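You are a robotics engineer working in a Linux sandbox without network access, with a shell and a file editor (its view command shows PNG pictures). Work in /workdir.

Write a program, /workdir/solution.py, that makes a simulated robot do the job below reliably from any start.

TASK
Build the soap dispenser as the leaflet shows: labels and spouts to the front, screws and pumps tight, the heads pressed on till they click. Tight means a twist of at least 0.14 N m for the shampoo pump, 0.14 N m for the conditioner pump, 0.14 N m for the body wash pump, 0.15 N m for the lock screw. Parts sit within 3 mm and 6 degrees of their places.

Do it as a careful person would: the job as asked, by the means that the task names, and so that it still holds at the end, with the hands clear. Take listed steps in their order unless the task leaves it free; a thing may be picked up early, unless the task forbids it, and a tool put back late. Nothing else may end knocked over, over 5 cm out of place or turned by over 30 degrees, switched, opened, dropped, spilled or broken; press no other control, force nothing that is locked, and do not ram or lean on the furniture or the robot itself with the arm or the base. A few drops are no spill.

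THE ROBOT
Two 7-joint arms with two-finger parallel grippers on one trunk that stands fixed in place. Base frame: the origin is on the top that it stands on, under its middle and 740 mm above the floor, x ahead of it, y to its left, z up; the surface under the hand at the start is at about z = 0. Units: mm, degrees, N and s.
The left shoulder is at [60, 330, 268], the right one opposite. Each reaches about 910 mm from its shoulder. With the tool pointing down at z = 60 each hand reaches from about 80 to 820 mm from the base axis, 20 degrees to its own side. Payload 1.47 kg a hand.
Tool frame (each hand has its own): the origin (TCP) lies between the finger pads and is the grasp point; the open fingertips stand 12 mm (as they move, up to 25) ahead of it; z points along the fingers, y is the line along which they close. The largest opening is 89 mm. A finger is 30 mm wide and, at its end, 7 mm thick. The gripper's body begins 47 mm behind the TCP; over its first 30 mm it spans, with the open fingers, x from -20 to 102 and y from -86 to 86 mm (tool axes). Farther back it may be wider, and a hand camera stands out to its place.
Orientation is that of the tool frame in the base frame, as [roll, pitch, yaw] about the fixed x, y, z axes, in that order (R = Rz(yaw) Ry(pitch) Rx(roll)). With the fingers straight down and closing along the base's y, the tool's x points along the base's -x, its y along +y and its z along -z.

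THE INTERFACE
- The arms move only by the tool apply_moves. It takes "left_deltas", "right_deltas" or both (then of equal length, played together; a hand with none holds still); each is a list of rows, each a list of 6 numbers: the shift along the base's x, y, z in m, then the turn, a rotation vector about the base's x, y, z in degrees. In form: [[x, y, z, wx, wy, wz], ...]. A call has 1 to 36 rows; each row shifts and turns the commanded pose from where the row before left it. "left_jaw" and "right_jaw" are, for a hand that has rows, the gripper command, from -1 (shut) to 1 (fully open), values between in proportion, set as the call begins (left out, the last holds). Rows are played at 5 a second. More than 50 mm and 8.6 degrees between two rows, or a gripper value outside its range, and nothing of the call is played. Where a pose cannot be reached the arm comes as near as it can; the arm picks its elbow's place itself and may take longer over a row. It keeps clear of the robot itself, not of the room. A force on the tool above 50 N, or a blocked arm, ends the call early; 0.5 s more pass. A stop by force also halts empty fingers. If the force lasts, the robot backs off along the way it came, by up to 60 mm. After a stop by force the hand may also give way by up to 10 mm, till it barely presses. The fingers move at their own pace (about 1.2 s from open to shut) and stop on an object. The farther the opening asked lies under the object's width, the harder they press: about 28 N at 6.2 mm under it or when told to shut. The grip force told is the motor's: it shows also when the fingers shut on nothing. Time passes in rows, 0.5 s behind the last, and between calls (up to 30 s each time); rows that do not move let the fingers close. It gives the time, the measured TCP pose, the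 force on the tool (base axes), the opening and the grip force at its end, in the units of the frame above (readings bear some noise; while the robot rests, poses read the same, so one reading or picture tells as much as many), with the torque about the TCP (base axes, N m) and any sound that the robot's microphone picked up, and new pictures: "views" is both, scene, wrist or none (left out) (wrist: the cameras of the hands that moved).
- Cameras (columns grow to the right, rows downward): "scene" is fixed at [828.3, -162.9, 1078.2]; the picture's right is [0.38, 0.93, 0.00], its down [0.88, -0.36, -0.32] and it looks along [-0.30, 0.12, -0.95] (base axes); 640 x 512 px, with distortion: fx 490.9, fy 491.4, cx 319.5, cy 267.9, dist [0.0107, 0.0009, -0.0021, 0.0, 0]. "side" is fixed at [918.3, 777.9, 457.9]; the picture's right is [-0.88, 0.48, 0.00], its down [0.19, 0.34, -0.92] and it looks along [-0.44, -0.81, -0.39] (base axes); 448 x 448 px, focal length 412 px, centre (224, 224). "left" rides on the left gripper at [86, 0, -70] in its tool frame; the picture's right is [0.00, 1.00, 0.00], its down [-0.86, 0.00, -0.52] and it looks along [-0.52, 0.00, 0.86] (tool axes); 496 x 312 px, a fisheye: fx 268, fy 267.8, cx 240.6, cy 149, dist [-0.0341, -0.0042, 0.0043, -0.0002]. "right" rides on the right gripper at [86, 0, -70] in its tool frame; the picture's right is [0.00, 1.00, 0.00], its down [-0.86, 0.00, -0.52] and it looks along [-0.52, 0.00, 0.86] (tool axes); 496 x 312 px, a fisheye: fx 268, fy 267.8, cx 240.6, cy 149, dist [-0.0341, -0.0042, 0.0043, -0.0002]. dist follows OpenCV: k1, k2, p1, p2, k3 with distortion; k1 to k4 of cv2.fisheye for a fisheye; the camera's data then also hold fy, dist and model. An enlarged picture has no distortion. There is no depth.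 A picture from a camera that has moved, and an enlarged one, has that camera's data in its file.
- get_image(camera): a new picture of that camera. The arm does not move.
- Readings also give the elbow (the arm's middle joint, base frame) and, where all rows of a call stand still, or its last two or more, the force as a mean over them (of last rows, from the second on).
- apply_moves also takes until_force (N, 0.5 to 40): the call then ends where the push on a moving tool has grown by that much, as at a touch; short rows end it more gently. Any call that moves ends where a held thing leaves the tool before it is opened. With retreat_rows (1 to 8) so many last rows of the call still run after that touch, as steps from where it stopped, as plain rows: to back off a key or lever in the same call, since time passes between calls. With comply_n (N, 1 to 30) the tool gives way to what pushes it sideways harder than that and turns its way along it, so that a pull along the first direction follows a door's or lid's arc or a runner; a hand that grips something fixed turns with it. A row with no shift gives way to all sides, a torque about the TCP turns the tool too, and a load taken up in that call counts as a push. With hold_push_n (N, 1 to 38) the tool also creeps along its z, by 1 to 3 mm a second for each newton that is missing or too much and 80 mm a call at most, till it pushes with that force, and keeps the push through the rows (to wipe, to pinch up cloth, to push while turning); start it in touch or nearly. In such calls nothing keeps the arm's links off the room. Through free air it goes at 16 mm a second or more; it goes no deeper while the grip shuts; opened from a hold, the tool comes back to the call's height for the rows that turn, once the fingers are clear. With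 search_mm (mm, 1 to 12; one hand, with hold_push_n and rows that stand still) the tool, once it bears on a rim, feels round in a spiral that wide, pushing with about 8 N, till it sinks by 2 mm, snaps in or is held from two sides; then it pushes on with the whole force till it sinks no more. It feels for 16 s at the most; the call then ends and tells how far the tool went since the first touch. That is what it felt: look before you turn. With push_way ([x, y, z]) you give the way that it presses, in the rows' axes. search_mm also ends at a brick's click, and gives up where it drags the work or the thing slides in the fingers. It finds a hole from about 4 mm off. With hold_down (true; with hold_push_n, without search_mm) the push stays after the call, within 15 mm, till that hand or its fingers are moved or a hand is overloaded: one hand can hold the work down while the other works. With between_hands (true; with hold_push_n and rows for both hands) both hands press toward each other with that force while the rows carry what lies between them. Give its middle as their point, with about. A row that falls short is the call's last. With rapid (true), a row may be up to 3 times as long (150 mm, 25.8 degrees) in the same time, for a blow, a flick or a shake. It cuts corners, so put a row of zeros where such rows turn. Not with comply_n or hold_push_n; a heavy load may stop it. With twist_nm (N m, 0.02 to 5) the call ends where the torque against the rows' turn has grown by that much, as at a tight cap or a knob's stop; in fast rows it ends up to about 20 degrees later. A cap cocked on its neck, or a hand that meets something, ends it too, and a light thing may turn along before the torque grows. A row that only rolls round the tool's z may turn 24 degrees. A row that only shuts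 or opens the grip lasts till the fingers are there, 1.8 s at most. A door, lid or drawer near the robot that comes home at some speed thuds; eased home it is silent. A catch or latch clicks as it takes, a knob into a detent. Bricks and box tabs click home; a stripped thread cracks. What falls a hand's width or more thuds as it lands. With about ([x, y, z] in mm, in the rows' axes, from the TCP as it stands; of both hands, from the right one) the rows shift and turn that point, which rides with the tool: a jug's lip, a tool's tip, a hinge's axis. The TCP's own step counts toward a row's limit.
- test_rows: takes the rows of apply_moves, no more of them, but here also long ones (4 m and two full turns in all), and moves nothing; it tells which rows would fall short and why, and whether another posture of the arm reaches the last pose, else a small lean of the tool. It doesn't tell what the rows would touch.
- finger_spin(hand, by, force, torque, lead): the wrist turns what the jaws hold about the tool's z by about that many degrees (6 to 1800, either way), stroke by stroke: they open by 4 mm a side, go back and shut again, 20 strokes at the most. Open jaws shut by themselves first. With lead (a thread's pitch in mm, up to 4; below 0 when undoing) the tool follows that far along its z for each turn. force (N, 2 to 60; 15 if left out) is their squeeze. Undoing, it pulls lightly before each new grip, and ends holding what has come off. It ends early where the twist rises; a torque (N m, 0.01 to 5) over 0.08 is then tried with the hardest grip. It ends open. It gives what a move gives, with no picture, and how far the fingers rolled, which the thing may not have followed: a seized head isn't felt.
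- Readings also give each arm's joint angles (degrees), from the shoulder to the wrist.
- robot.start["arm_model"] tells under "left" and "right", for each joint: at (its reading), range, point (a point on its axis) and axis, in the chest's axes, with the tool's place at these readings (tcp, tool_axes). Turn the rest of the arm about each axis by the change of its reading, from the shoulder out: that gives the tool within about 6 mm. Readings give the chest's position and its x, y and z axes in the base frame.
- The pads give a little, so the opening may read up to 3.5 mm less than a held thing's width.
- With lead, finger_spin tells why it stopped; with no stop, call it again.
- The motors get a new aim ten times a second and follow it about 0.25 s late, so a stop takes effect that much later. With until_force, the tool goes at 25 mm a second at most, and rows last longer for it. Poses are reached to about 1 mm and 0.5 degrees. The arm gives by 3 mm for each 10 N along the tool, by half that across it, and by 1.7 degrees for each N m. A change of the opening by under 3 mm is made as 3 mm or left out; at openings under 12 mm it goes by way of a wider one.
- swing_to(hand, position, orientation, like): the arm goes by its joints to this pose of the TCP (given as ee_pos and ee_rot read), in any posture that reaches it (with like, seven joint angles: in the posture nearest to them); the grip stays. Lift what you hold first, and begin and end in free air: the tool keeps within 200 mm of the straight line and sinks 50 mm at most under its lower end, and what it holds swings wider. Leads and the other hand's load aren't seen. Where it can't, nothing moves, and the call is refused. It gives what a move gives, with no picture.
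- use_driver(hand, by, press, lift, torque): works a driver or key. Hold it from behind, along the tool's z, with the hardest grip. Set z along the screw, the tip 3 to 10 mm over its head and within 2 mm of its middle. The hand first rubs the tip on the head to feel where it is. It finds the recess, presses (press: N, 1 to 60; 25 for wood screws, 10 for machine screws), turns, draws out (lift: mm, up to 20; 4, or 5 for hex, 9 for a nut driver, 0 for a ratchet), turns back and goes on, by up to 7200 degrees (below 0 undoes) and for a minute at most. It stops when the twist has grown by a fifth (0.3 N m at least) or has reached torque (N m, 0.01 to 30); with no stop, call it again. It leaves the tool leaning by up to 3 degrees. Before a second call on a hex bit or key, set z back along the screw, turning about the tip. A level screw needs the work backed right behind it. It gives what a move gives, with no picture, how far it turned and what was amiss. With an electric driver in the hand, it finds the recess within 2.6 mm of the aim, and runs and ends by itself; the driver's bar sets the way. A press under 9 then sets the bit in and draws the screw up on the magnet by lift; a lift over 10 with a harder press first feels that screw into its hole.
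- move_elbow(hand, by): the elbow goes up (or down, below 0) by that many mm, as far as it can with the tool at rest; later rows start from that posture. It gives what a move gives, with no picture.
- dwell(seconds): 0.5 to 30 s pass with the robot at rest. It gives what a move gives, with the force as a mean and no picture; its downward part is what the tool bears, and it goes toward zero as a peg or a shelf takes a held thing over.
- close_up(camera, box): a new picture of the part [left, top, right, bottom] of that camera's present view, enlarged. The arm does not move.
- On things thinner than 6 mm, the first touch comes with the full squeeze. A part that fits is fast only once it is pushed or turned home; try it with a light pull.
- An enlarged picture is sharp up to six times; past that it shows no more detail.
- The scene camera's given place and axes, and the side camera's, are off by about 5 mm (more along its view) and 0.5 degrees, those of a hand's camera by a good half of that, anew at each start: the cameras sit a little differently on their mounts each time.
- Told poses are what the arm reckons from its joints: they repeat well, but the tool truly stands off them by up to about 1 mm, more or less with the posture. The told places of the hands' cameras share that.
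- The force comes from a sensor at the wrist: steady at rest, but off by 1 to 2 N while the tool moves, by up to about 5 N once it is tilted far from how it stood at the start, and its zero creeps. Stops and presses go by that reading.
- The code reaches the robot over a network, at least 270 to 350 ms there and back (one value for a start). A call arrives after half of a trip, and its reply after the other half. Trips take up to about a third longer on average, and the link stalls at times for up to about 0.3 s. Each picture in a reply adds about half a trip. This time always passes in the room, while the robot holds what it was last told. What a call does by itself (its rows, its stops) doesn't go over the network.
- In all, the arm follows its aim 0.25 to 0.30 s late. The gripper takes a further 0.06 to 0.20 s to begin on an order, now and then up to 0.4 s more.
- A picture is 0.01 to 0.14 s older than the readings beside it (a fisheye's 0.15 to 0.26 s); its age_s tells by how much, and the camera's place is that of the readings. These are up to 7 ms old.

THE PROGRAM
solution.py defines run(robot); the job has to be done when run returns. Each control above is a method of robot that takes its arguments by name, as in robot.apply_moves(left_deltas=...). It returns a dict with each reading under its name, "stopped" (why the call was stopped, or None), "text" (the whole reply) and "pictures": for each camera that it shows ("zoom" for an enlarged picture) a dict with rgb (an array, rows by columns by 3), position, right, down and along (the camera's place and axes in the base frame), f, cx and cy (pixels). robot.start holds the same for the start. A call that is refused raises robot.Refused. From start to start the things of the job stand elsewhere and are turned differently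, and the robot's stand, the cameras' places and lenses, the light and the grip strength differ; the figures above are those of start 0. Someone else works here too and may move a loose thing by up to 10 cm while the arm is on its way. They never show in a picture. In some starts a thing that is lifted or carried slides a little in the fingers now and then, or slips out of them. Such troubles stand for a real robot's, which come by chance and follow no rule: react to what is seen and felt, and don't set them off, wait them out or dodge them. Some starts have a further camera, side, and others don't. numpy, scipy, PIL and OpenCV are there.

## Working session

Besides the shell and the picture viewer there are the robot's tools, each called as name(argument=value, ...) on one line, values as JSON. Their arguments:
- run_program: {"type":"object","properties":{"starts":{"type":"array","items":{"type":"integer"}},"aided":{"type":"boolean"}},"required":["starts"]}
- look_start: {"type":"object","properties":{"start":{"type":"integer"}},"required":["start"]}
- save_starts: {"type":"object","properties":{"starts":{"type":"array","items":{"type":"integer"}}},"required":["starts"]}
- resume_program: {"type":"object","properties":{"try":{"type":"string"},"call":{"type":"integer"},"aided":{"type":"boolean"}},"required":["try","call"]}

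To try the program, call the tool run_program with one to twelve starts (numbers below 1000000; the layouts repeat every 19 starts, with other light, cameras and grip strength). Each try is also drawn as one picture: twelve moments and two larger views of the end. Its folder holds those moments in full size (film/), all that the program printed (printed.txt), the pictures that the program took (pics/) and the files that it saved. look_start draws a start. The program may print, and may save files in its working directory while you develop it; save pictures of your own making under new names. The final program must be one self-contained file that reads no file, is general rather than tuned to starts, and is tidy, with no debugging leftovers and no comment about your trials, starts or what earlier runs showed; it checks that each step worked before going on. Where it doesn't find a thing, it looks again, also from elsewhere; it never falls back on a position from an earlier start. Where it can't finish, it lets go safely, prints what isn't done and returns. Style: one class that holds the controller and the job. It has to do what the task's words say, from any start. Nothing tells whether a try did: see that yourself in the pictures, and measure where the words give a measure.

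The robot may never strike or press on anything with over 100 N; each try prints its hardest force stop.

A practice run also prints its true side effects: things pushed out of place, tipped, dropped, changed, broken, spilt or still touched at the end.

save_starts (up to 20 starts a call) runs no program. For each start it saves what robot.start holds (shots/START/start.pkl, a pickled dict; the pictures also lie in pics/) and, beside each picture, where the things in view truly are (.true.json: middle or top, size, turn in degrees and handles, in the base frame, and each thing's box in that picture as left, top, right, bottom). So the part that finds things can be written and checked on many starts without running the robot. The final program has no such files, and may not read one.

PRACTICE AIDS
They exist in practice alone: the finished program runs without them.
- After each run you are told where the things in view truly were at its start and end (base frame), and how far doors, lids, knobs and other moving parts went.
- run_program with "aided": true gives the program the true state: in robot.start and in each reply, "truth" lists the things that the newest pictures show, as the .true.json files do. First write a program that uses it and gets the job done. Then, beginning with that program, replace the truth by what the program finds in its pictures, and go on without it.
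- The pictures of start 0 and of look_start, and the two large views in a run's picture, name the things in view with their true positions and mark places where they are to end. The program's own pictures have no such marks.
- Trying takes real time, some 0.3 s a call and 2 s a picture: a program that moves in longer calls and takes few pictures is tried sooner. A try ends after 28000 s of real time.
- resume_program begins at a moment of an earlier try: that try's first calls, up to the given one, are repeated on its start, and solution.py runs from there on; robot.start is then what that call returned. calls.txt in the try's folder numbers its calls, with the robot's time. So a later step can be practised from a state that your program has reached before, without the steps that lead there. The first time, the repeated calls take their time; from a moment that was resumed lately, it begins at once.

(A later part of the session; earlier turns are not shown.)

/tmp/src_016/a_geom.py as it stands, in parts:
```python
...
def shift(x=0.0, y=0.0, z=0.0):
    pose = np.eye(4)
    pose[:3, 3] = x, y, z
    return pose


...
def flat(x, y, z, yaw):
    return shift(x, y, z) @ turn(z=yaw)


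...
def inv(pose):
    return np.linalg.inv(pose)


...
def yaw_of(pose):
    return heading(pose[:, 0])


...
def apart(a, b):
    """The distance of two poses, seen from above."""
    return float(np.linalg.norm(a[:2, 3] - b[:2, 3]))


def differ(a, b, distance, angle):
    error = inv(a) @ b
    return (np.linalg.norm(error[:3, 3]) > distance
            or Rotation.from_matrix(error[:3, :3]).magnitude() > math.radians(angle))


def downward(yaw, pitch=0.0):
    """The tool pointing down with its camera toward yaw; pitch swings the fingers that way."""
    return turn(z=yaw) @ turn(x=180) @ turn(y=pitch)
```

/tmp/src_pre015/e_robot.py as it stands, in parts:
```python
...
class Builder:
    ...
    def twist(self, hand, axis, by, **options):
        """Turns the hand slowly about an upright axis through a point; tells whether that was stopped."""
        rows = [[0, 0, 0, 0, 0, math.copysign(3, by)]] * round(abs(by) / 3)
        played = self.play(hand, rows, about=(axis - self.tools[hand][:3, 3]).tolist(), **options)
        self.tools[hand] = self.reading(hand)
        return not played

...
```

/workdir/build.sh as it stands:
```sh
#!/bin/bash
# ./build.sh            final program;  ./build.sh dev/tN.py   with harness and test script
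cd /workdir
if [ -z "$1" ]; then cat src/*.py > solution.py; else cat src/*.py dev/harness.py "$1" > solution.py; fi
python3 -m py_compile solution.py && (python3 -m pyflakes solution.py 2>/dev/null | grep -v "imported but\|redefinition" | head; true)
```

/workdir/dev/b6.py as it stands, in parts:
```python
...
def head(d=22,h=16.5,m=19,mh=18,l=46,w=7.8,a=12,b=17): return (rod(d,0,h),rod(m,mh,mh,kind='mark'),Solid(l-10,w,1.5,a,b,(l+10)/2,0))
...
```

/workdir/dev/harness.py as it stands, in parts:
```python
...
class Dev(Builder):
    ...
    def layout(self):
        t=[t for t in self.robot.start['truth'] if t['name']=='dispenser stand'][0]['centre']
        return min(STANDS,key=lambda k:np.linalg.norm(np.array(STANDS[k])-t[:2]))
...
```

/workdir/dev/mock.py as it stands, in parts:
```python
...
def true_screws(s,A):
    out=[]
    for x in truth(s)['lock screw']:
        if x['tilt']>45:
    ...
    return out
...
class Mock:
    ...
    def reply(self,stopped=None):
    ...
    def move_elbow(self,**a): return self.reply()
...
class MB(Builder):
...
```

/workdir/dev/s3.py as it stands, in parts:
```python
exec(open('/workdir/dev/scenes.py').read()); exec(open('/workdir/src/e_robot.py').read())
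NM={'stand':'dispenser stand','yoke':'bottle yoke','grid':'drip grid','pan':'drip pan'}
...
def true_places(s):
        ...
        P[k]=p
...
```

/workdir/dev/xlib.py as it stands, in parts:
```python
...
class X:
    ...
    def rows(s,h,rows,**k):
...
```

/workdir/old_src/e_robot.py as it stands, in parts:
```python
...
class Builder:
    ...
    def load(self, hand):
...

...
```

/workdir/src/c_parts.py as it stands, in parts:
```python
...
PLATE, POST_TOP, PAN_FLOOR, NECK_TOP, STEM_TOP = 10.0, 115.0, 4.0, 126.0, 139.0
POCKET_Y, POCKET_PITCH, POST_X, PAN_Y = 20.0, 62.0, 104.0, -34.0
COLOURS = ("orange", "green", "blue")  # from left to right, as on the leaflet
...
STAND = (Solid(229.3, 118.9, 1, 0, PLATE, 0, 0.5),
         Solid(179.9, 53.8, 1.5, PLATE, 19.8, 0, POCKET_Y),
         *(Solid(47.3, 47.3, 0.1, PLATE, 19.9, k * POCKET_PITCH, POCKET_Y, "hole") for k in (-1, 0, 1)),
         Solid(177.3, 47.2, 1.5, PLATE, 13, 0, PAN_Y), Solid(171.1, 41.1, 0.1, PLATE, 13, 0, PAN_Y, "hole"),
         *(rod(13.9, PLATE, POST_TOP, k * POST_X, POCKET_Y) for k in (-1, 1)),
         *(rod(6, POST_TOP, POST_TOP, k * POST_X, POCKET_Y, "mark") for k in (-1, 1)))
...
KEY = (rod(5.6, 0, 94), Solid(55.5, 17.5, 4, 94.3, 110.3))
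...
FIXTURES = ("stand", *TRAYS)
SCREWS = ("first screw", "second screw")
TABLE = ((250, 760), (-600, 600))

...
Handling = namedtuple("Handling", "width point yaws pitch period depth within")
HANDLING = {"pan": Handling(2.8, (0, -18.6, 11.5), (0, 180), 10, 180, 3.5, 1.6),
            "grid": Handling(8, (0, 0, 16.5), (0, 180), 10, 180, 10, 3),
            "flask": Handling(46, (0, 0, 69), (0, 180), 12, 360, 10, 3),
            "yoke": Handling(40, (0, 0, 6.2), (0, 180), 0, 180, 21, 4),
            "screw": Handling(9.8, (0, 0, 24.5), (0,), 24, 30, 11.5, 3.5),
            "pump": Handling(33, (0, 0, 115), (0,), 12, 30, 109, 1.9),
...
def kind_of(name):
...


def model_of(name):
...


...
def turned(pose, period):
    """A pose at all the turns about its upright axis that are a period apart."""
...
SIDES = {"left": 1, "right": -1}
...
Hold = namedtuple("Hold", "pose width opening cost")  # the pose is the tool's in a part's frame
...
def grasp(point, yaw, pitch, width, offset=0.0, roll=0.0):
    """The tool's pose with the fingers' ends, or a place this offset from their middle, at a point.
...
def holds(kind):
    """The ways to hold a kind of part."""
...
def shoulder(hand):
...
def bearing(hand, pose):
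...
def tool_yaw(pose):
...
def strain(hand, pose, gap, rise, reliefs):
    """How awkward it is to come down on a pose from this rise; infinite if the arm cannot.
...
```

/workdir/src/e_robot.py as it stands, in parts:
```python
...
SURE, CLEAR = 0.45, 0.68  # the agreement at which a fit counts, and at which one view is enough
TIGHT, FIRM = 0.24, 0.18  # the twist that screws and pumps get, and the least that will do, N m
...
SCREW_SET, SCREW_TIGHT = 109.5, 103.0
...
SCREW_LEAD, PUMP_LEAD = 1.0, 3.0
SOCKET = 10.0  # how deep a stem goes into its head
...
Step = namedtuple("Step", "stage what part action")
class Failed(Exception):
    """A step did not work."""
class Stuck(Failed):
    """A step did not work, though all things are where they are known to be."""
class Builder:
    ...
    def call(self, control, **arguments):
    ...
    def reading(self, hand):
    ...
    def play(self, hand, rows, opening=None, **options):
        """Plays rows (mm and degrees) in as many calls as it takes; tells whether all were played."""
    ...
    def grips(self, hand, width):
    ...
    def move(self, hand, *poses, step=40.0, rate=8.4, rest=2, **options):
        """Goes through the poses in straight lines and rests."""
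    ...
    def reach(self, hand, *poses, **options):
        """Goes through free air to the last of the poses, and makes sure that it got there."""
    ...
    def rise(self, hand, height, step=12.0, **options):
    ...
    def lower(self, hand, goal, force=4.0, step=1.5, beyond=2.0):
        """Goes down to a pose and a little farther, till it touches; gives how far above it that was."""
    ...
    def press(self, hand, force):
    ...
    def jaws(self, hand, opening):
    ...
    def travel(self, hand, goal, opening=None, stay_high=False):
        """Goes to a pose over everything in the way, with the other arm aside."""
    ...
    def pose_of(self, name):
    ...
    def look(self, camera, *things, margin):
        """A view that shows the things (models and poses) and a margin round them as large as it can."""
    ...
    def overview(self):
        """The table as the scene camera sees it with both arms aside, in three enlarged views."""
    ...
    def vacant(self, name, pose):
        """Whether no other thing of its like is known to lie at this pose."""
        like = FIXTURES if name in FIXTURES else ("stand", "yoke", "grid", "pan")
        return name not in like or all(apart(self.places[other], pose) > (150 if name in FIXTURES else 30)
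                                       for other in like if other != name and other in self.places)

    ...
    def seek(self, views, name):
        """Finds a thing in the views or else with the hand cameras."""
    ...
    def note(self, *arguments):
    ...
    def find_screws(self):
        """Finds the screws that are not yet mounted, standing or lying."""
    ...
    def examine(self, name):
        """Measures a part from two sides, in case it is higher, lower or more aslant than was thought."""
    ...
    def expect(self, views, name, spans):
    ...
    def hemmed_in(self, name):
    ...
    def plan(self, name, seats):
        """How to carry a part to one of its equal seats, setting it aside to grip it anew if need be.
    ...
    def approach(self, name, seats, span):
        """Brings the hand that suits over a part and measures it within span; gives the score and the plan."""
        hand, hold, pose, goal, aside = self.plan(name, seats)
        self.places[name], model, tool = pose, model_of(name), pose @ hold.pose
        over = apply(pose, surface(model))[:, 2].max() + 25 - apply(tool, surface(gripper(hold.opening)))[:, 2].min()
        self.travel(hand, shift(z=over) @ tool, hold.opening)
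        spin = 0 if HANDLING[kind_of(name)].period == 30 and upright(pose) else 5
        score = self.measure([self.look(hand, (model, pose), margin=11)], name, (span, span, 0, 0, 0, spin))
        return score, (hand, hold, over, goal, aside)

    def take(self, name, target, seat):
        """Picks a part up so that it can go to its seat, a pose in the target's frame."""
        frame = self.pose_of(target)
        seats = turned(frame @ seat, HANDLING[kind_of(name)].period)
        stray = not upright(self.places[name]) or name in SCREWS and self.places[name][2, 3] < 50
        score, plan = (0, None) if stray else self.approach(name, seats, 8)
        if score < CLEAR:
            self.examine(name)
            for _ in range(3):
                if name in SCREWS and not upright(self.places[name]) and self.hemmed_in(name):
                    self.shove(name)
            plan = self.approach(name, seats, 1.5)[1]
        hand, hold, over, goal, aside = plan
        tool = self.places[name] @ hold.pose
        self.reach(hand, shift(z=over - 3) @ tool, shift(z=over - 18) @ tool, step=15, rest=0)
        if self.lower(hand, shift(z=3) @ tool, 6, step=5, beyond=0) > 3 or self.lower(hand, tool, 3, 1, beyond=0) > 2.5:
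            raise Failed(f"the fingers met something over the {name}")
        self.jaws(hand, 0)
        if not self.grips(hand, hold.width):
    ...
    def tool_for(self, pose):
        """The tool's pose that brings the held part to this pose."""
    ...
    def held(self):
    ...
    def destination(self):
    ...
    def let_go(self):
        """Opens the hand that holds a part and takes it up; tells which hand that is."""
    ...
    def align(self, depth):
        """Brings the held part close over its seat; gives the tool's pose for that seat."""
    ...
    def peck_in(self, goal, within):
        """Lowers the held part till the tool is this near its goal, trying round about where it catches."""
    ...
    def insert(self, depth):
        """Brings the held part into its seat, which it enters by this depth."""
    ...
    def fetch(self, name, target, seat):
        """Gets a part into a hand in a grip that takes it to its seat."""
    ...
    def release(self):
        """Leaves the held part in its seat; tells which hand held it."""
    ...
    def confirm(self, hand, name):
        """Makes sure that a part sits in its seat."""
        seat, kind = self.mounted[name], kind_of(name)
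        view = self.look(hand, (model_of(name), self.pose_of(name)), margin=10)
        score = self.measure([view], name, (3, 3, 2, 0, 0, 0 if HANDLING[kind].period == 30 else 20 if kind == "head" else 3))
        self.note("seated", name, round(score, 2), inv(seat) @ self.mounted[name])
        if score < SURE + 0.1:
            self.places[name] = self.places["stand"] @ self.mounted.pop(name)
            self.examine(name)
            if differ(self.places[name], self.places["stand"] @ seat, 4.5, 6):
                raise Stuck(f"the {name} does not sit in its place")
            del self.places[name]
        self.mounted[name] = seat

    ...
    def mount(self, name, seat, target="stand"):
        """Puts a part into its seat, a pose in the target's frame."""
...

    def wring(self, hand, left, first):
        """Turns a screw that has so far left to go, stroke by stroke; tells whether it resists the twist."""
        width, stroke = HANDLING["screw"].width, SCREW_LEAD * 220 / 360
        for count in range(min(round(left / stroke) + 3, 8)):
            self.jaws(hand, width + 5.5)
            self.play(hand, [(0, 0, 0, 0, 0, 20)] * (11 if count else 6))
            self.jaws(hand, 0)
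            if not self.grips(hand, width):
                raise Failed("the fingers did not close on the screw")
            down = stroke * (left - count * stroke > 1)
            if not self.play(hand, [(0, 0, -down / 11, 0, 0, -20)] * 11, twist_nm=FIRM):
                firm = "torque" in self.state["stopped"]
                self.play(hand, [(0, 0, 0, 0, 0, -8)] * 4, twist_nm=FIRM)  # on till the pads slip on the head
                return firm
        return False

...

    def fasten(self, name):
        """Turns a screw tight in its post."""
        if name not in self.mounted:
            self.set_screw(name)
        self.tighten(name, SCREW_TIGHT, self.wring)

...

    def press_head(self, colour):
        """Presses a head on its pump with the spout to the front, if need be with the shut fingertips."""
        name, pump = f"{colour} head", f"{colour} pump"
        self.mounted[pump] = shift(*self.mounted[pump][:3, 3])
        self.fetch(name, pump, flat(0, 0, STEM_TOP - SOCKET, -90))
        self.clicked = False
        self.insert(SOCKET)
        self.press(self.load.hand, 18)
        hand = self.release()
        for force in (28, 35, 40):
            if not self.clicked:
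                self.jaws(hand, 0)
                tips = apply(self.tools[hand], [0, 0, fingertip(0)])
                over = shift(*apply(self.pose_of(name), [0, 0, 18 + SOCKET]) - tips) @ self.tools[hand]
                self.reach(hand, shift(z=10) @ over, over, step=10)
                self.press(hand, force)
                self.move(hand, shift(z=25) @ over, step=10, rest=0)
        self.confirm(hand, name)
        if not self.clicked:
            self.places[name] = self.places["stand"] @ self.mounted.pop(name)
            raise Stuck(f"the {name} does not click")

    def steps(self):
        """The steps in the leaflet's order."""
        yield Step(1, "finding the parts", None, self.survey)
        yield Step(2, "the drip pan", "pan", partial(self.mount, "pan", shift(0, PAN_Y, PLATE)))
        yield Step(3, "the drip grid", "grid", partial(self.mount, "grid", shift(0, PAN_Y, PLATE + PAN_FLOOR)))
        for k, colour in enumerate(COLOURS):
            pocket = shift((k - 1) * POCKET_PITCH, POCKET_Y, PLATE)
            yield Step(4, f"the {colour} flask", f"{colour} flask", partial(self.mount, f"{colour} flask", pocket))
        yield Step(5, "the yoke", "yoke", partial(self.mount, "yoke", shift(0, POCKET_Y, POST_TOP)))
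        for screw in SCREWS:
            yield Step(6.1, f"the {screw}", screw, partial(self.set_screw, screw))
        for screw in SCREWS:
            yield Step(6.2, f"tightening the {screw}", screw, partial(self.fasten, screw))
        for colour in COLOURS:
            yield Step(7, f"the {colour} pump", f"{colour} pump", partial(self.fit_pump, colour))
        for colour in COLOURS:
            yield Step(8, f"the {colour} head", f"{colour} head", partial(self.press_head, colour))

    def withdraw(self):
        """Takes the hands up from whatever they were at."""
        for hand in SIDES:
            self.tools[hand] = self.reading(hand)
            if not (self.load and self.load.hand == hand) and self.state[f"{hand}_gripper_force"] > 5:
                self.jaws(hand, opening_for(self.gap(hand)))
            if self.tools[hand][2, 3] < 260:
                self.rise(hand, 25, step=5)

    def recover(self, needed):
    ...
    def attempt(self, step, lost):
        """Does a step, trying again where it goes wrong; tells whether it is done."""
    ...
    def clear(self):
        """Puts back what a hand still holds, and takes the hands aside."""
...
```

```bash
cd /workdir; rm -rf /tmp/src_018; cp -r src /tmp/src_018
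python3 - <<'EOF'
import re
p='src/e_robot.py'; s=open(p).read()
def rep(a,b):
    global s
    assert s.count(a)==1,(s.count(a),a); s=s.replace(a,b)
rep('''        return score, (hand, hold, over, goal, aside)
''','''        return score * (apart(pose, self.places[name]) < 4), (hand, hold, over, goal, aside)
''')
rep('''        if score < CLEAR:
            self.examine(name)
            for _ in range(3):''','''        if score < CLEAR:
            if name in LONG_PARTS:  # moved along itself, it would look much the same from so near
                self.seek(self.overview(), name)
            self.examine(name)
            for _ in range(3):''')
rep('''        like = FIXTURES if name in FIXTURES else ("stand", "yoke", "grid", "pan")''','''        like = FIXTURES if name in FIXTURES else ("stand", *LONG_PARTS)''')
rep('''        """Takes the hands up from whatever they were at."""
        for hand in SIDES:''','''        """Takes the hands up from whatever they were at."""
        self.call("dwell", seconds=0.5)
        for hand in SIDES:''')
rep('''                self.rise(hand, 25, step=5)
''','''                self.rise(hand, 25, step=5, until_force=8)
''')
a=s.index('    def wring('); b=s.index('    def fasten(')
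s=s[:a]+'''    def wring(self, hand, left):
        """Turns a screw that has so far left to go, with the fingertips just over the yoke; tells whether it resists."""
        width, stroke = HANDLING["screw"].width, SCREW_LEAD * 220 / 360
        self.lower(hand, shift(z=-left) @ self.tools[hand], 3, step=1.0, beyond=4)
        self.rise(hand, 0.8)
        for count in range(round(left / stroke) + 4):
            self.jaws(hand, width + 5.5)
            back = 11 if count else 6
            self.play(hand, [(0, 0, stroke / back, 0, 0, 20)] * back)
            self.jaws(hand, 0)
            if not self.grips(hand, width):
                raise Failed("the fingers did not close on the screw")
            if not self.play(hand, [(0, 0, -stroke / 11, 0, 0, -20)] * 11, twist_nm=FIRM):
                firm = "torque" in self.state["stopped"]
                self.play(hand, [(0, 0, 0, 0, 0, -8)] * 4, twist_nm=FIRM)  # on till the pads slip on the head
                return firm
        return False

    def sight(self, hand, name, hold):
        """Measures the stand and a screw or pump in it from two sides; gives the tool's pose to hold that."""
        views = []
        for spin in (-65, 0):
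            pose = self.pose_of(name)
            self.travel(hand, flat(*pose[:3, 3] + [0, 0, 45], bearing(hand, pose) + spin) @ hold.pose, hold.opening)
            if not views:
                self.expect([self.look(hand, (STAND, self.places["stand"]), margin=10)], "stand", (6, 6, 0, 0, 0, 3))
            views.append(self.look(hand, (model_of(name)[1:], self.pose_of(name)), margin=12))
        self.expect(views, name, (3, 3, 7, 0, 0, 0))
        return flat(*self.pose_of(name)[:3, 3], bearing(hand, pose)) @ hold.pose

    def tighten(self, name, tight, twist):
        """Turns a screw or a pump with the fingers till its foot is down at this height and it resists."""
        hold = min(holds(kind_of(name)), key=lambda each: each.pose[2, 2])
        pose, reliefs, firm = self.pose_of(name), self.reliefs(name), False
        hand = min(SIDES, key=lambda side: strain(side, flat(*pose[:3, 3], bearing(side, pose)) @ hold.pose,
                                                  hold.opening, 30, reliefs))
        for count in range(6):
            tool = self.sight(hand, name, hold)
            left = self.mounted[name][2, 3] - tight
            self.note("left", name, round(left, 1), firm)
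            if firm and left < 2:
                self.mounted[name][2, 3] = tight
                return
            self.reach(hand, shift(z=40) @ tool, shift(z=30) @ tool, rest=0)
            if self.lower(hand, tool, step=4, beyond=0) > 3:
                raise Failed(f"the fingers met something over the {name}")
            firm = twist(hand, max(left, 0), count == 0)
            self.mounted[name][2, 3] = max(tight, self.mounted[name][2, 3] + self.tools[hand][2, 3] - tool[2, 3])
            self.jaws(hand, hold.opening)
            self.rise(hand, 45)
        raise Stuck(f"the {name} does not turn tight")

'''+s[b:]
rep('def wring(self, hand, left):','def wring(self, hand, left, first):')
a=s.index('    def press_head('); b=s.index('    def steps(')
s=s[:a]+'''    def press_head(self, colour):
        """Presses a head on its pump with the spout to the front: in the grip and, if need be, from above."""
        name, pump = f"{colour} head", f"{colour} pump"
        if name not in self.mounted:
            self.mounted[pump] = shift(*self.mounted[pump][:3, 3])
            self.fetch(name, pump, flat(0, 0, STEM_TOP - SOCKET, -90))
            self.clicked = False
            self.insert(SOCKET)
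            self.press(self.load.hand, GRIP_PRESS)
            self.release()
        for force in (32, 40):
            if not self.clicked:
                self.press_top(name, force)
        self.confirm(self.nearest, name)
        if not self.clicked:
            raise Stuck(f"the {name} does not click")

'''+s[b:]
open(p,'w').write(s)
p='src/c_parts.py'; s=open(p).read()
rep('''SCREWS = ("first screw", "second screw")
''','''LONG_PARTS = ("pan", "grid", "yoke")
SCREWS = ("first screw", "second screw")
''')
open(p,'w').write(s)
EOF
cat dev/mock.py | head -120; cat /tmp/mt.py; cat mk.sh
```

```text
exec(open('/workdir/dev/s3.py').read().split("if __name__")[0])
LY={2:(-5,-124,0),18:(1,-126,180),8:(-3,-91,180),14:(29,-91,15),15:(-23,-99,85),3:(30,-159,120)}
def true_screws(s,A):
    out=[]
    for x in truth(s)['lock screw']:
        if x['tilt']>45:
            a=LY[s]; out.append(A@flat(a[0],a[1],4 if a[1]>-140 else 0,a[2])@LYING["screw"])
        else: out.append(shift(*x['centre'][:2],4))
    if len(out)<2: out.append(A@shift(-2,-108,4))
    return out
class Refused(Exception): pass
class Mock:
    Refused=Refused
    def __init__(self,s):
        self.start=pickle.load(open(f'/workdir/shots/{s}/start.pkl','rb')); self.st=dict(self.start); self.t=0; self.calls=0; self.pics=0; self.low=(99,)
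        self.T={}
        for h in SIDES:
            p=shift(*self.st[h+'_ee_pos']); p[:3,:3]=Rotation.from_euler('xyz',self.st[h+'_ee_rot'],degrees=True).as_matrix(); self.T[h]=p
        self.j7={h:self.st[h+'_joint angles'][6] for h in SIDES}; self.maxj=0; self.jw=''; self.far=0
    def reply(self,stopped=None):
        r=dict(self.st); self.calls+=1
        for h,p in self.T.items():
            r[h+'_ee_pos']=p[:3,3].tolist(); r[h+'_ee_rot']=Rotation.from_matrix(p[:3,:3]).as_euler('xyz',degrees=True).tolist()
            r[h+'_joint angles']=POSTURE[:6]+[self.j7[h]]; r[h+'_elbow']=shoulder(h)+[0,0,200]
        r['stopped']=stopped; r['t']=self.t; return r
    def apply_moves(self,**a):
        for h in SIDES:
            if h+'_deltas' in a:
                rows=np.array(a[h+'_deltas']); assert len(rows)<=36; self.t+=len(rows)*.2+.9
                assert np.linalg.norm(rows[:,:3],axis=1).max()<=.05 and np.linalg.norm(rows[:,3:],axis=1).max()<=(24 if not rows[:,3:5].any() else 8.6),rows
                if h+'_jaw' in a:
                    g=44.5*(a[h+'_jaw']+1); self.st[h+'_finger_gap']=g if g>1 else self.b.lasthold.width; self.st[h+'_gripper_force']=0 if g>1 else 28
                b=self.b; skip=b.touching
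                R=relief(b.world(skip),0); gp=surface(gripper(round(self.st[h+'_finger_gap'])))
                if a.get('until_force',0)>=18: rows=rows[:3]
                ab=self.T[h][:3,3]+a['about'] if 'about' in a else None
                for r in rows:
                    p=self.T[h]; c=p[:3,3] if ab is None else ab; q=shift(*(c+1000*r[:3]))@turn(*r[3:])@shift(*-c)@p
                    self.j7[h]+=SIDES[h]*wrap(wrist_turn(h,q)-wrist_turn(h,p)); self.T[h]=q; self.maxj=max(self.maxj,abs(self.j7[h])); self.jw=b.what if abs(self.j7[h])==self.maxj else self.jw
                    if 'until_force' in a: self.t+=max(0,np.linalg.norm(r[:3])*1000/25-.2)
                    self.low=min(self.low,(round(headroom(R,apply(q,gp)).min(),1),b.what,self.calls))
                    d=np.linalg.norm(arm_line(h,q)[0]-shoulder(h))
                    if d>642: print('   stretch',round(d),b.what,q[:3,3].round())
                    self.far=max(self.far,d)
        r=self.reply('torque' if 'twist_nm' in a and not rows[:,2].any() or a.get('until_force',0)>=18 else None)
        if a.get('until_force',0)>=28: r['heard']='snap'
        return r
    def finger_spin(self,hand,by,lead,**a):
        self.T[hand]=shift(z=-3*lead)@self.T[hand]; self.t+=65; return self.reply('the torque asked' if lead<.3 or lead>2 else None)
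    def move_elbow(self,**a): return self.reply()
def fit(views,model,pose,*a,**k): return pose,np.float64(.9)
def refine(views,model,pose,*a,**k): return pose
def agreement(*a,**k): return .9
def dark_spots(views,area,near,reach,others,tint): return np.array([apply(p,[0,0,12]) for p in B.TS if p[2,3]<50]+[[500,300,17.]])
def fit_screw(views,spot,others):
    p=min(B.TS,key=lambda p:apart(p@shift(z=12),spot)); return p,np.float64(.8 if apart(p@shift(z=12),spot)<16 else .2)
def shows_label(view,pose): return not differ(pose,B.TP[B.touching],5,10)
def colour_share(*a): return 1.
def in_sight(view,points,others=()): return np.ones(len(points),bool)
def search(views,part,area,tint,keep):
    n=[k for k in PARTS if PARTS[k].model==part.model and PARTS[k].colour==part.colour][0]; p=B.TP[n]
    return [p@inv(part.posture)] if upright(p)==upright(part.posture) else [shift(1,1)]
class MB(Builder):
    touching=None; what=''; drops={}
    def look(self,*a,**k): self.robot.pics+=1; self.robot.t+=.6; return {}
    def survey(self):
        self.overview(); self.places.update(self.TP)
        for hand in SIDES:
            stand=self.places['stand']
            for spin,height in((-115,175),(-40,215),(40,165),(115,190)): self.look_from(hand,bearing(hand,stand)+spin,40,height,STAND,stand,10)
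    def find(self,views,name,part,area):
        Builder.find(self,views,name,part,area); p=self.TP[name]
        return p,np.float64(.8 if upright(p)==upright(part.posture) else .3)
    def face_front(self,name): self.touching=name; Builder.face_front(self,name)
    def take(self,name,*a):
        self.touching=name; Builder.take(self,name,*a)
        if name in SCREWS: self.TS=[p for p in self.TS if apart(p,self.load.origin)>5]
        if name in self.drops:
            self.TP[name]=self.drops.pop(name)(self,name); self.robot.st[self.load.hand+'_finger_gap']=0.; self.rise(self.load.hand,10)
    def set_down(self,place):
        name=self.load.name; Builder.set_down(self,place); self.TP[name]=place
        if name in SCREWS: self.TS.append(place)
    def tighten(self,name,*a): self.touching=name; self.lasthold=holds(kind_of(name))[0]; Builder.tighten(self,name,*a)
    def peck(self,hand,goal,spot,lift):
        r=Builder.peck(self,hand,goal,spot,lift); return r+12 if spot[1]==5.5 else r+8*('head' in self.load.name)
    def attempt(self,st,lost): self.what=st.what; return Builder.attempt(self,st,lost)
    def shove(self,name): self.touching=name; self.pre=self.places[name]; Builder.shove(self,name)
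    def note(self,w,*a):
        if w=='shove':
            cost,hand,gap,st,en=a
            if cost<np.inf: d=en[:3,3]-st[:3,3]; d*=1-4/np.linalg.norm(d); self.TS=[shift(*d)@p if apart(p,self.pre)<3 else p for p in self.TS]; self.plans.append(f'SHOVE{hand[0]}{180-lean_of(st):.0f}g{gap}d{np.linalg.norm(d):.0f}/{cost:.1f}')
        if w=='plan':
            name,(hand,hold),take,cost,start,goal,aside=a; self.lasthold=hold
            tool=start@hold.pose
            self.plans.append(f"{''.join(x[0] for x in name.split()) if ' ' in name else name[:2]}:{hand[0]}{180-lean_of(tool):.0f}/{take:.1f}+{cost:.1f}"+('*' if aside else '')+(f'@{goal[:2,3].round()}w{hold.width}' if aside else ''))
rng=np.random.default_rng(int(os.environ.get('SEED',0)))
def fallen(b,name):
    R=relief(b.world(name),2)
    while True:
        x,y=b.places['stand'][:2,3]+rng.uniform(-1,1,2)*(150,330); z=4*b.on_tray((x,y,0)); p=flat(x,y,z,rng.uniform(0,360))@LYING[kind_of(name)]
        if x>b.places['stand'][0,3]-110 and ground(R,apply(p,surface(model_of(name)))).max()<=z+.5: b.plans.append(f'DROP{x:.0f},{y:.0f},{heading(p[:,2]):.0f}/9'); return p
if __name__=='__main__':
  for s in map(int,sys.argv[1:]):
    t=time.time(); r=Mock(s); B=b=MB(r); r.b=b; b.drops={n:fallen for n in os.environ.get('DROP','').split(',') if n}; b.plans=[]; b.TP=true_places(s); b.TS=true_screws(s,b.TP['pump tray'])
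    import io,contextlib; o=io.StringIO()
    with contextlib.redirect_stdout(o): b.build()
    L=list(dict.fromkeys(l[:90] for l in o.getvalue().split('\n') if l and 'is built' not in l)); print(s,*L[:3],f't{r.t:.0f} calls{r.calls} pics{r.pics} j7 {r.maxj:.0f} {r.jw[-12:]} far{r.far:.0f} low {r.low[0]:.1f} {r.low[1][4:]}',f'',' '.join(p for p in b.plans[6:] if 'SHOVE' in p or sum(map(float,p.split('/')[1].split('*')[0].split('+')))>3),flush=True)
src=open('/workdir/dev/mock.py').read().split("if __name__=='__main__':\n  for s")[0]; exec(src)
def log(*a): print(*a)
import traceback
Dev=MB; guarded=lambda f:f
exec(open('/workdir/dev/t9.py').read())
for s in map(int,sys.argv[1:]):
    r=Mock(s); B=b=T9(r); r.b=b; b.plans=[]; b.TP=true_places(s); b.TS=true_screws(s,b.TP['pump tray']); b.build(); print(s,r.t,r.low,r.maxj)
#!/bin/bash
cd /workdir; export OMP_NUM_THREADS=1; (timeout 550 python3 dev/mock.py 0 2 3 6 8 9 10 11 12 13 > /tmp/o0 2>&1 & timeout 550 python3 dev/mock.py 1 4 5 7 14 15 16 17 18 > /tmp/o1 2>&1; wait); sort -n /tmp/o0 /tmp/o1 | cut -c1-260
```

```bash
cd /workdir; python3 - <<'EOF'
p='src/e_robot.py'; s=open(p).read()
def rep(a,b):
    global s
    assert s.count(a)==1,(s.count(a),a); s=s.replace(a,b)
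a=s.index('    def press_head('); b=s.index('    def steps(')
s=s[:a]+'''    def press_top(self, name, force):
        """Presses on a head with the fingertips, which stand a little apart to keep it level."""
        hold = Hold(grasp((0, 0, 23), 0, 0, 12), 12, 12, 0)
        hand, pose = self.upright_hand(name, hold), self.pose_of(name)
        tool = flat(*pose[:3, 3], bearing(hand, pose)) @ hold.pose
        self.travel(hand, shift(z=35) @ tool, hold.opening)
        self.reach(hand, shift(z=SOCKET) @ tool, step=10)
        self.press(hand, force)
        self.reach(hand, shift(z=35) @ tool, step=10)
        self.confirm(hand, name)

    def press_head(self, colour):
        """Presses a head on its pump with the spout to the front: in the grip and, if need be, from above."""
        name, pump = f"{colour} head", f"{colour} pump"
        if name not in self.mounted:
            self.mounted[pump] = shift(*self.mounted[pump][:3, 3])
            self.fetch(name, pump, flat(0, 0, STEM_TOP - SOCKET, -90))
            self.clicked = False
            self.insert(SOCKET)
            self.press(self.load.hand, 30)
            self.confirm(self.release(), name)
        for force in (32, 40):
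            if not self.clicked:
                self.press_top(name, force)
        if not self.clicked:
            raise Stuck(f"the {name} does not click")

'''+s[b:]
rep('''        pose, reliefs, firm = self.pose_of(name), self.reliefs(name), False
        hand = min(SIDES, key=lambda side: strain(side, flat(*pose[:3, 3], bearing(side, pose)) @ hold.pose,
                                                  hold.opening, 30, reliefs))
''','''        hand, firm = self.upright_hand(name, hold), False
''')
rep('''    def sight(self''','''    def upright_hand(self, name, hold):
        """The hand that best reaches a mounted part from straight above."""
        pose, reliefs = self.pose_of(name), self.reliefs(name)
        return min(SIDES, key=lambda hand: strain(hand, flat(*pose[:3, 3], bearing(hand, pose)) @ hold.pose,
                                                  hold.opening, 30, reliefs))

    def sight(self''')
rep('''        if score < SURE + 0.1:
            self.places[name] = self.places["stand"] @ self.mounted.pop(name)''','''        if score < SURE + 0.1 or differ(self.mounted[name], seat, 6, 6):
            self.places[name] = self.places["stand"] @ self.mounted.pop(name)''')
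open(p,'w').write(s)
EOF
grep -n "def differ" -A8 src/a_geom.py; grep -n "^def " src/a_geom.py
cat > dev/t10.py <<'EOF'
HANDLING['key']=Handling(17.5,(0,0,100),(0,180),0,180,42,2)
class Also(tuple):
    def __contains__(self,x): return x=='key' or tuple.__contains__(self,x)
class T10(Dev):
    rack=False
    def tyaw(self,hand):
        c=[t for t in self.state.get('truth') or [] if t['name']=='lock screw']
        if not c: return None
        t=min(c,key=lambda t:np.linalg.norm(np.array(t['centre'][:2])-self.tools[hand][:2,3]))
        st=[x['yaw'] for x in self.state['truth'] if x['name'] in('bottle yoke',)]
        return t['yaw']
    def quiet(self,hand,rows,**o):
        r=Builder.call(self,'apply_moves',**{hand+'_deltas':rows},**o); COUNT[0]+=1; self.tools[hand]=self.reading(hand)
        return (round(tool_yaw(self.reading(hand)),1),self.tyaw(hand),r[hand+'_torque'][2],'S' if r['stopped'] else '')
    def regrip(self,hand,spin=0):
        self.jaws(hand,16); self.move(hand,shift(*self.spot)@downward(bearing(hand,self.tools[hand])+spin),rest=1); self.jaws(hand,0)
    def set_screw(self,name):
        if not self.load and name not in self.places: self.find_screws()
        seat=min((shift(side*POST_X,0,SCREW_SET-POST_TOP) for side in(-1,1)),key=lambda seat:apart(self.pose_of('yoke')@seat,shift(*shoulder('left'))))
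        self.mount(name,seat,'yoke')
    def wring(self,hand,left,first):
        firm=Dev.wring(self,hand,left,first); log('WRUNG',firm,self.tyaw(hand))
        if firm and not hasattr(self,'spot'):
            self.spot=self.tools[hand][:3,3].copy(); q=lambda d,n=1,**o:self.quiet(hand,[[0,0,0,0,0,d]]*n,**o)
            self.regrip(hand,40); log('FAST again',q(-20,5),q(0)); self.regrip(hand,40); log('SLOW slip',q(-2,30),q(0))
            self.regrip(hand,-20); log('UNDO',q(0),[q(2) for _ in range(10)],[q(5) for _ in range(6)])
            self.regrip(hand,40); log('REDO',q(0),[q(-5) for _ in range(4)],[q(-2) for _ in range(20)])
            self.regrip(hand,-20); log('UNDO stop',q(0),[(t,q(1,12,twist_nm=t)) for t in(.16,.12,.08)],q(6,5))
            self.regrip(hand,40); log('REDO stop',q(0),[(t,q(-2,30,twist_nm=t)) for t in(.07,.1,.13,.16)])
            self.regrip(hand,0); firm=Dev.wring(self,hand,0,False); log('WRUNG',firm,self.tyaw(hand))
        return firm
    def check_load(self,view,widely):
        global SCREWS
        old=SCREWS; SCREWS=Also(old)
        try: Dev.check_load(self,view,widely)
        finally: SCREWS=old
    def drive(self):
        name=SCREWS[0]; pose=self.pose_of(name); seat=inv(pose)@flat(*pose[:3,3]+[0,0,21],bearing('left',pose))
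        if not self.load:
            p=self.plan('key',turned(pose@seat,180))
            if p[4]: log('key out of reach'); return
            self.take('key',name,seat)
        hand=self.load.hand; goal=self.align(3)
        self.reach(hand,shift(z=8)@goal,step=3); log('BEFORE KEY',self.tyaw(hand),self.held()[1][:3,3],[(t['name'],t['centre'],t['tilt']) for t in self.state.get('truth',[]) if t['name'] in('lock screw','hex key')])
        self.call('use_driver',hand=hand,by=360,press=10,lift=5,torque=.26); self.tools[hand]=self.reading(hand); log('AFTER KEY',self.tyaw(hand),'tip z',self.held()[1][2,3])
        q=lambda d,n=1,**o:self.quiet(hand,[[0,0,0,0,0,d]]*n,**o)
        log('KEY steps',q(0),[q(-2,twist_nm=.3) for _ in range(8)],q(3),q(0))
        self.rise(hand,15,step=3); origin=self.load.origin
        self.load=self.load._replace(target='pump tray',place=inv(self.places['pump tray'])@origin); self.rack=True
        ok=self.peck_in(self.align(40),25); log('KEY back',ok)
        if ok: self.lower(hand,self.tool_for(origin),3,step=4,beyond=1); self.places['key']=origin; self.let_go()
    def expect(self,views,name,spans):
        if not(self.rack and name=='stand'): Dev.expect(self,views,name,spans)
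    def rack_head(self,colour,mode):
        self.rack=True; name,pump=f'{colour} head',f'{colour} pump'
        if name not in self.mounted:
            self.places[pump]=flat(*self.places[pump][:3,3],yaw_of(self.places['pump tray']))
            self.fetch(name,pump,flat(0,0,STEM_TOP-SOCKET,-90)); self.clicked=False; self.insert(SOCKET); hand=self.load.hand; z=self.tool_for(self.destination())[2,3]
            if mode==0: self.press(hand,30)
            if mode==1: self.move(hand,shift(z=-34)@self.tools[hand],step=3,until_force=28)
            if mode==2: self.press(hand,8)
            log('PRESSED mode',mode,self.clicked,round(self.tools[hand][2,3]-z,1))
            self.confirm(self.release(),name)
        for force in(32,40):
            if not self.clicked: self.press_top(name,force)
        log('HEAD',mode,self.clicked)
    def steps(self):
        for s in Dev.steps(self):
            if any(w in s.what for w in('finding','flask','yoke','first screw')): yield s
        yield Step(6.5,'key','key',self.drive)
        for k,c in enumerate(COLOURS): yield Step(8,c+' head',c+' head',partial(self.rack_head,c,(k+self.turnno)%3))
    def build(self):
        steps=list(self.steps()); bad=[]
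        while steps:
            step=min((s for s in steps if s.stage==steps[0].stage),key=lambda s:s.stage<6 and self.hemmed_in(s.part)); steps.remove(step)
            try: ok=self.attempt(step,False)
            except Exception: log(traceback.format_exc()); ok=False
            if not ok:
                bad.append(step.what)
                if step.stage==1: break
                try: self.clear()
                except Exception: log(traceback.format_exc())
                if self.load: break
                if step.stage<6.5: steps=[s for s in steps if s.stage==8]
        self.clear(); print('BAD',bad); log('END',bad)
@guarded
def run(robot):
    global ATTEMPTS
    ATTEMPTS=2; b=T10(robot); b.turnno=b.layout(); log('LAYOUT',b.layout()); b.cap=1080; b.build()
EOF
python3 - <<'EOF'
s=open('/workdir/dev/mock.py').read()
if 'def dwell' not in s:
    s=s.replace("    def move_elbow(self,**a): return self.reply()","    def move_elbow(self,**a): return self.reply()\n    def dwell(self,**a): return self.reply()\n    def use_driver(self,**a): self.t+=30; return self.reply()")
    s=s.replace("'torque' if 'twist_nm' in a and not rows[:,2].any()","'torque' if 'twist_nm' in a and self.calls%5==0")
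    s=s.replace("                if a.get('until_force',0)>=18: rows=rows[:3]\n","                if a.get('until_force',0)>=18: rows=rows[:3]\n                if a.get('until_force',0)==3 and 'tighten' in b.what: rows=rows[:-5]\n")
    open('/workdir/dev/mock.py','w').write(s)
EOF
cat > /tmp/mt.py <<'EOF'
src=open('/workdir/dev/mock.py').read().split("if __name__=='__main__':\n  for s")[0]; exec(src)
def log(*a): print(*[str(x)[:600] for x in a])
import traceback
COUNT=[0]
Dev=MB; guarded=lambda f:f
exec(open('/workdir/dev/t10.py').read())
for s in map(int,sys.argv[1:]):
    r=Mock(s); B=b=T10(r); b.turnno=s; r.b=b; b.plans=[]; b.TP=true_places(s); b.TS=true_screws(s,b.TP['pump tray']); b.build(); print(s,r.t,r.low,r.maxj,b.plans[4:])
EOF
./build.sh; OMP_NUM_THREADS=1 python3 /tmp/mt.py 0 | cut -c1-200
```

```text
72:def differ(a, b, distance, angle):
73-    error = inv(a) @ b
74-    return (np.linalg.norm(error[:3, 3]) > distance
75-            or Rotation.from_matrix(error[:3, :3]).magnitude() > math.radians(angle))
76-
77-
78-def downward(yaw, pitch=0.0):
79-    """The tool pointing down with its camera toward yaw; pitch swings the fingers that way."""
80-    return turn(z=yaw) @ turn(x=180) @ turn(y=pitch)
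22:def shift(x=0.0, y=0.0, z=0.0):
28:def turn(x=0.0, y=0.0, z=0.0):
34:def flat(x, y, z, yaw):
38:def nudge(step):
43:def inv(pose):
47:def apply(pose, points):
51:def heading(vector):
55:def yaw_of(pose):
59:def lean_of(pose):
63:def wrap(angle, period=360.0):
67:def apart(a, b):
72:def differ(a, b, distance, angle):
78:def downward(yaw, pitch=0.0):
WRUNG True None
FAST again (-89.4, None, 0.0, '') (-89.4, None, 0.0, '')
SLOW slip (-49.4, None, 0.0, '') (-49.4, None, 0.0, '')
UNDO (-49.4, None, 0.0, '') [(-47.4, None, 0.0, ''), (-45.4, None, 0.0, ''), (-43.4, None, 0.0, ''), (-41.4, None, 0.0, ''), (-39.4, None, 0.0, ''), (-37.4, None, 0.0, ''), (-35.4, None, 0.0, ''), (-3
REDO (10.6, None, 0.0, '') [(5.6, None, 0.0, ''), (0.6, None, 0.0, ''), (-4.4, None, 0.0, ''), (-9.4, None, 0.0, '')] [(-11.4, None, 0.0, ''), (-13.4, None, 0.0, ''), (-15.4, None, 0.0, ''), (-17.4, N
UNDO stop (-49.4, None, 0.0, '') [(0.16, (-37.4, None, 0.0, '')), (0.12, (-25.4, None, 0.0, 'S')), (0.08, (-13.4, None, 0.0, ''))] (16.6, None, 0.0, '')
REDO stop (10.6, None, 0.0, '') [(0.07, (-49.4, None, 0.0, '')), (0.1, (250.6, None, 0.0, '')), (0.13, (190.6, None, 0.0, '')), (0.16, (130.6, None, 0.0, 'S'))]
WRUNG False None
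WRUNG True None
BEFORE KEY None [454.81 107.57 132.  ] []
AFTER KEY None tip z 131.99999999999966
KEY steps (-29.4, None, 0.0, '') [(-31.4, None, 0.0, ''), (-33.4, None, 0.0, 'S'), (-35.4, None, 0.0, ''), (-37.4, None, 0.0, ''), (-39.4, None, 0.0, ''), (-41.4, None, 0.0, ''), (-43.4, None, 0.0, 'S
KEY back True
PRESSED mode 0 True -5.5
HEAD 0 True
PRESSED mode 1 True -10.5
HEAD 1 True
PRESSED mode 2 False -36.0
HEAD 2 True
BAD []
END []
0 835.7000000000028 (np.float64(-26.7), 'blue head', 326) 445.3403888063117 ['fs:l12/0.6+0.2', 'ke:l0/0.3+0.0', 'ke:l0/0.3+0.0', 'oh:l0/0.4+0.2', 'gh:l0/0.0+0.2', 'bh:l10/0.2+0.7']
```

```bash
cd /workdir; export OMP_NUM_THREADS=1; (python3 /tmp/mt.py 1 4 5 6 7 9 > /tmp/a 2>&1 & python3 /tmp/mt.py 11 12 13 16 17 > /tmp/b 2>&1; wait); cat /tmp/a /tmp/b | grep -E "^[0-9]+ |BAD \['|reach|Error|: the" | cut -c1-220; ./build.sh dev/t10.py; python3 -c "import ast;ast.parse(open('/workdir/solution.py').read())"
```

```text
1 803.5000000000027 (np.float64(-24.7), 'green head', 294) 456.5222039851916 ['fs:l12/0.6+0.2', 'ke:l0/0.3+0.0', 'ke:l0/0.3+0.0', 'oh:l0/0.0+0.2', 'gh:l0/0.0+0.2', 'bh:l10/0.2+0.7']
4 822.7000000000025 (np.float64(-24.7), 'green head', 304) 455.0226989940178 ['fs:l12/0.5+0.2', 'ke:l0/0.2+0.0', 'ke:l0/0.2+0.0', 'oh:l0/0.0+0.2', 'gh:l0/0.0+0.2', 'bh:l10/0.2+0.7']
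5 831.7000000000029 (np.float64(-24.7), 'orange head', 287) 456.9459827751773 ['fs:l12/0.6+0.2', 'ke:l0/0.2+0.0', 'ke:l0/0.2+0.0', 'oh:l0/0.0+0.2', 'gh:l0/0.0+0.2', 'bh:l10/0.2+0.7']
6 830.100000000003 (np.float64(-24.7), 'blue head', 321) 455.6971168782346 ['fs:l12/0.6+0.2', 'ke:l0/0.3+0.0', 'ke:l0/0.3+0.0', 'oh:l0/0.0+0.2', 'gh:l0/0.0+0.2', 'bh:l0/0.0+4.0']
7 826.7000000000025 (np.float64(-24.7), 'green head', 300) 475.3685393024043 ['fs:l12/0.6+0.2', 'ke:l0/0.2+0.0', 'ke:l0/0.2+0.0', 'oh:l0/0.0+0.2', 'gh:l0/0.0+0.2', 'bh:l10/0.2+0.7']
green head: there is no way to grip the green head
green head: there is no way to grip the green head
green head: there is no way to grip the green head
blue head: there is no way to grip the blue head
blue head: there is no way to grip the blue head
blue head: there is no way to grip the blue head
BAD ['green head', 'blue head']
9 729.7000000000024 (np.float64(-0.5), 'the yoke', 69) 433.5922669300344 ['fs:l12/0.5+0.2', 'ke:l0/0.2+0.0', 'ke:l0/0.2+0.0', 'oh:l0/0.0+0.2', 'gh:l10/inf+0.2', 'gh:l10/inf+0.2', 'gh:l10/inf+0.2', 'bh:l10/inf+0.2', 'bh:l
11 836.9000000000028 (np.float64(-24.7), 'orange head', 292) 432.213759709804 ['fs:l12/0.5+0.2', 'ke:l0/0.2+0.0', 'ke:l0/0.2+0.0', 'oh:l0/0.0+0.2', 'gh:l0/0.0+0.2', 'bh:l10/0.2+0.7']
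12 839.3000000000027 (np.float64(-26.7), 'blue head', 326) 435.8301167697954 ['fs:l12/0.2+0.2', 'ke:l0/0.3+0.0', 'ke:l0/0.3+0.0', 'oh:l0/0.0+0.2', 'gh:l0/0.0+0.2', 'bh:l10/0.2+0.7']
13 839.9000000000029 (np.float64(-24.7), 'green head', 309) 431.8944514629655 ['fs:l12/0.5+0.2', 'ke:l0/0.2+0.0', 'ke:l0/0.2+0.0', 'oh:l0/0.0+0.2', 'gh:l0/0.1+0.0', 'bh:l10/0.2+0.7']
blue head: there is no way to grip the blue head
blue head: there is no way to grip the blue head
blue head: there is no way to grip the blue head
BAD ['blue head']
16 779.0000000000025 (np.float64(-24.7), 'green head', 299) 433.8115272910479 ['fs:l12/0.5+0.2', 'ke:l0/0.2+0.0', 'ke:l0/0.2+0.0', 'oh:l0/0.0+0.2', 'gh:l0/0.1+0.2', 'bh:l10/inf+0.2', 'bh:l10/inf+0.2', 'bh:l10/inf+0.2']
17 805.7000000000027 (np.float64(-24.7), 'orange head', 277) 451.8594388226164 ['fs:l12/0.5+0.2', 'ke:l0/0.2+0.0', 'ke:l0/0.2+0.0', 'oh:l0/0.0+0.0', 'gh:l0/0.0+0.2', 'bh:l10/0.2+0.7']
```

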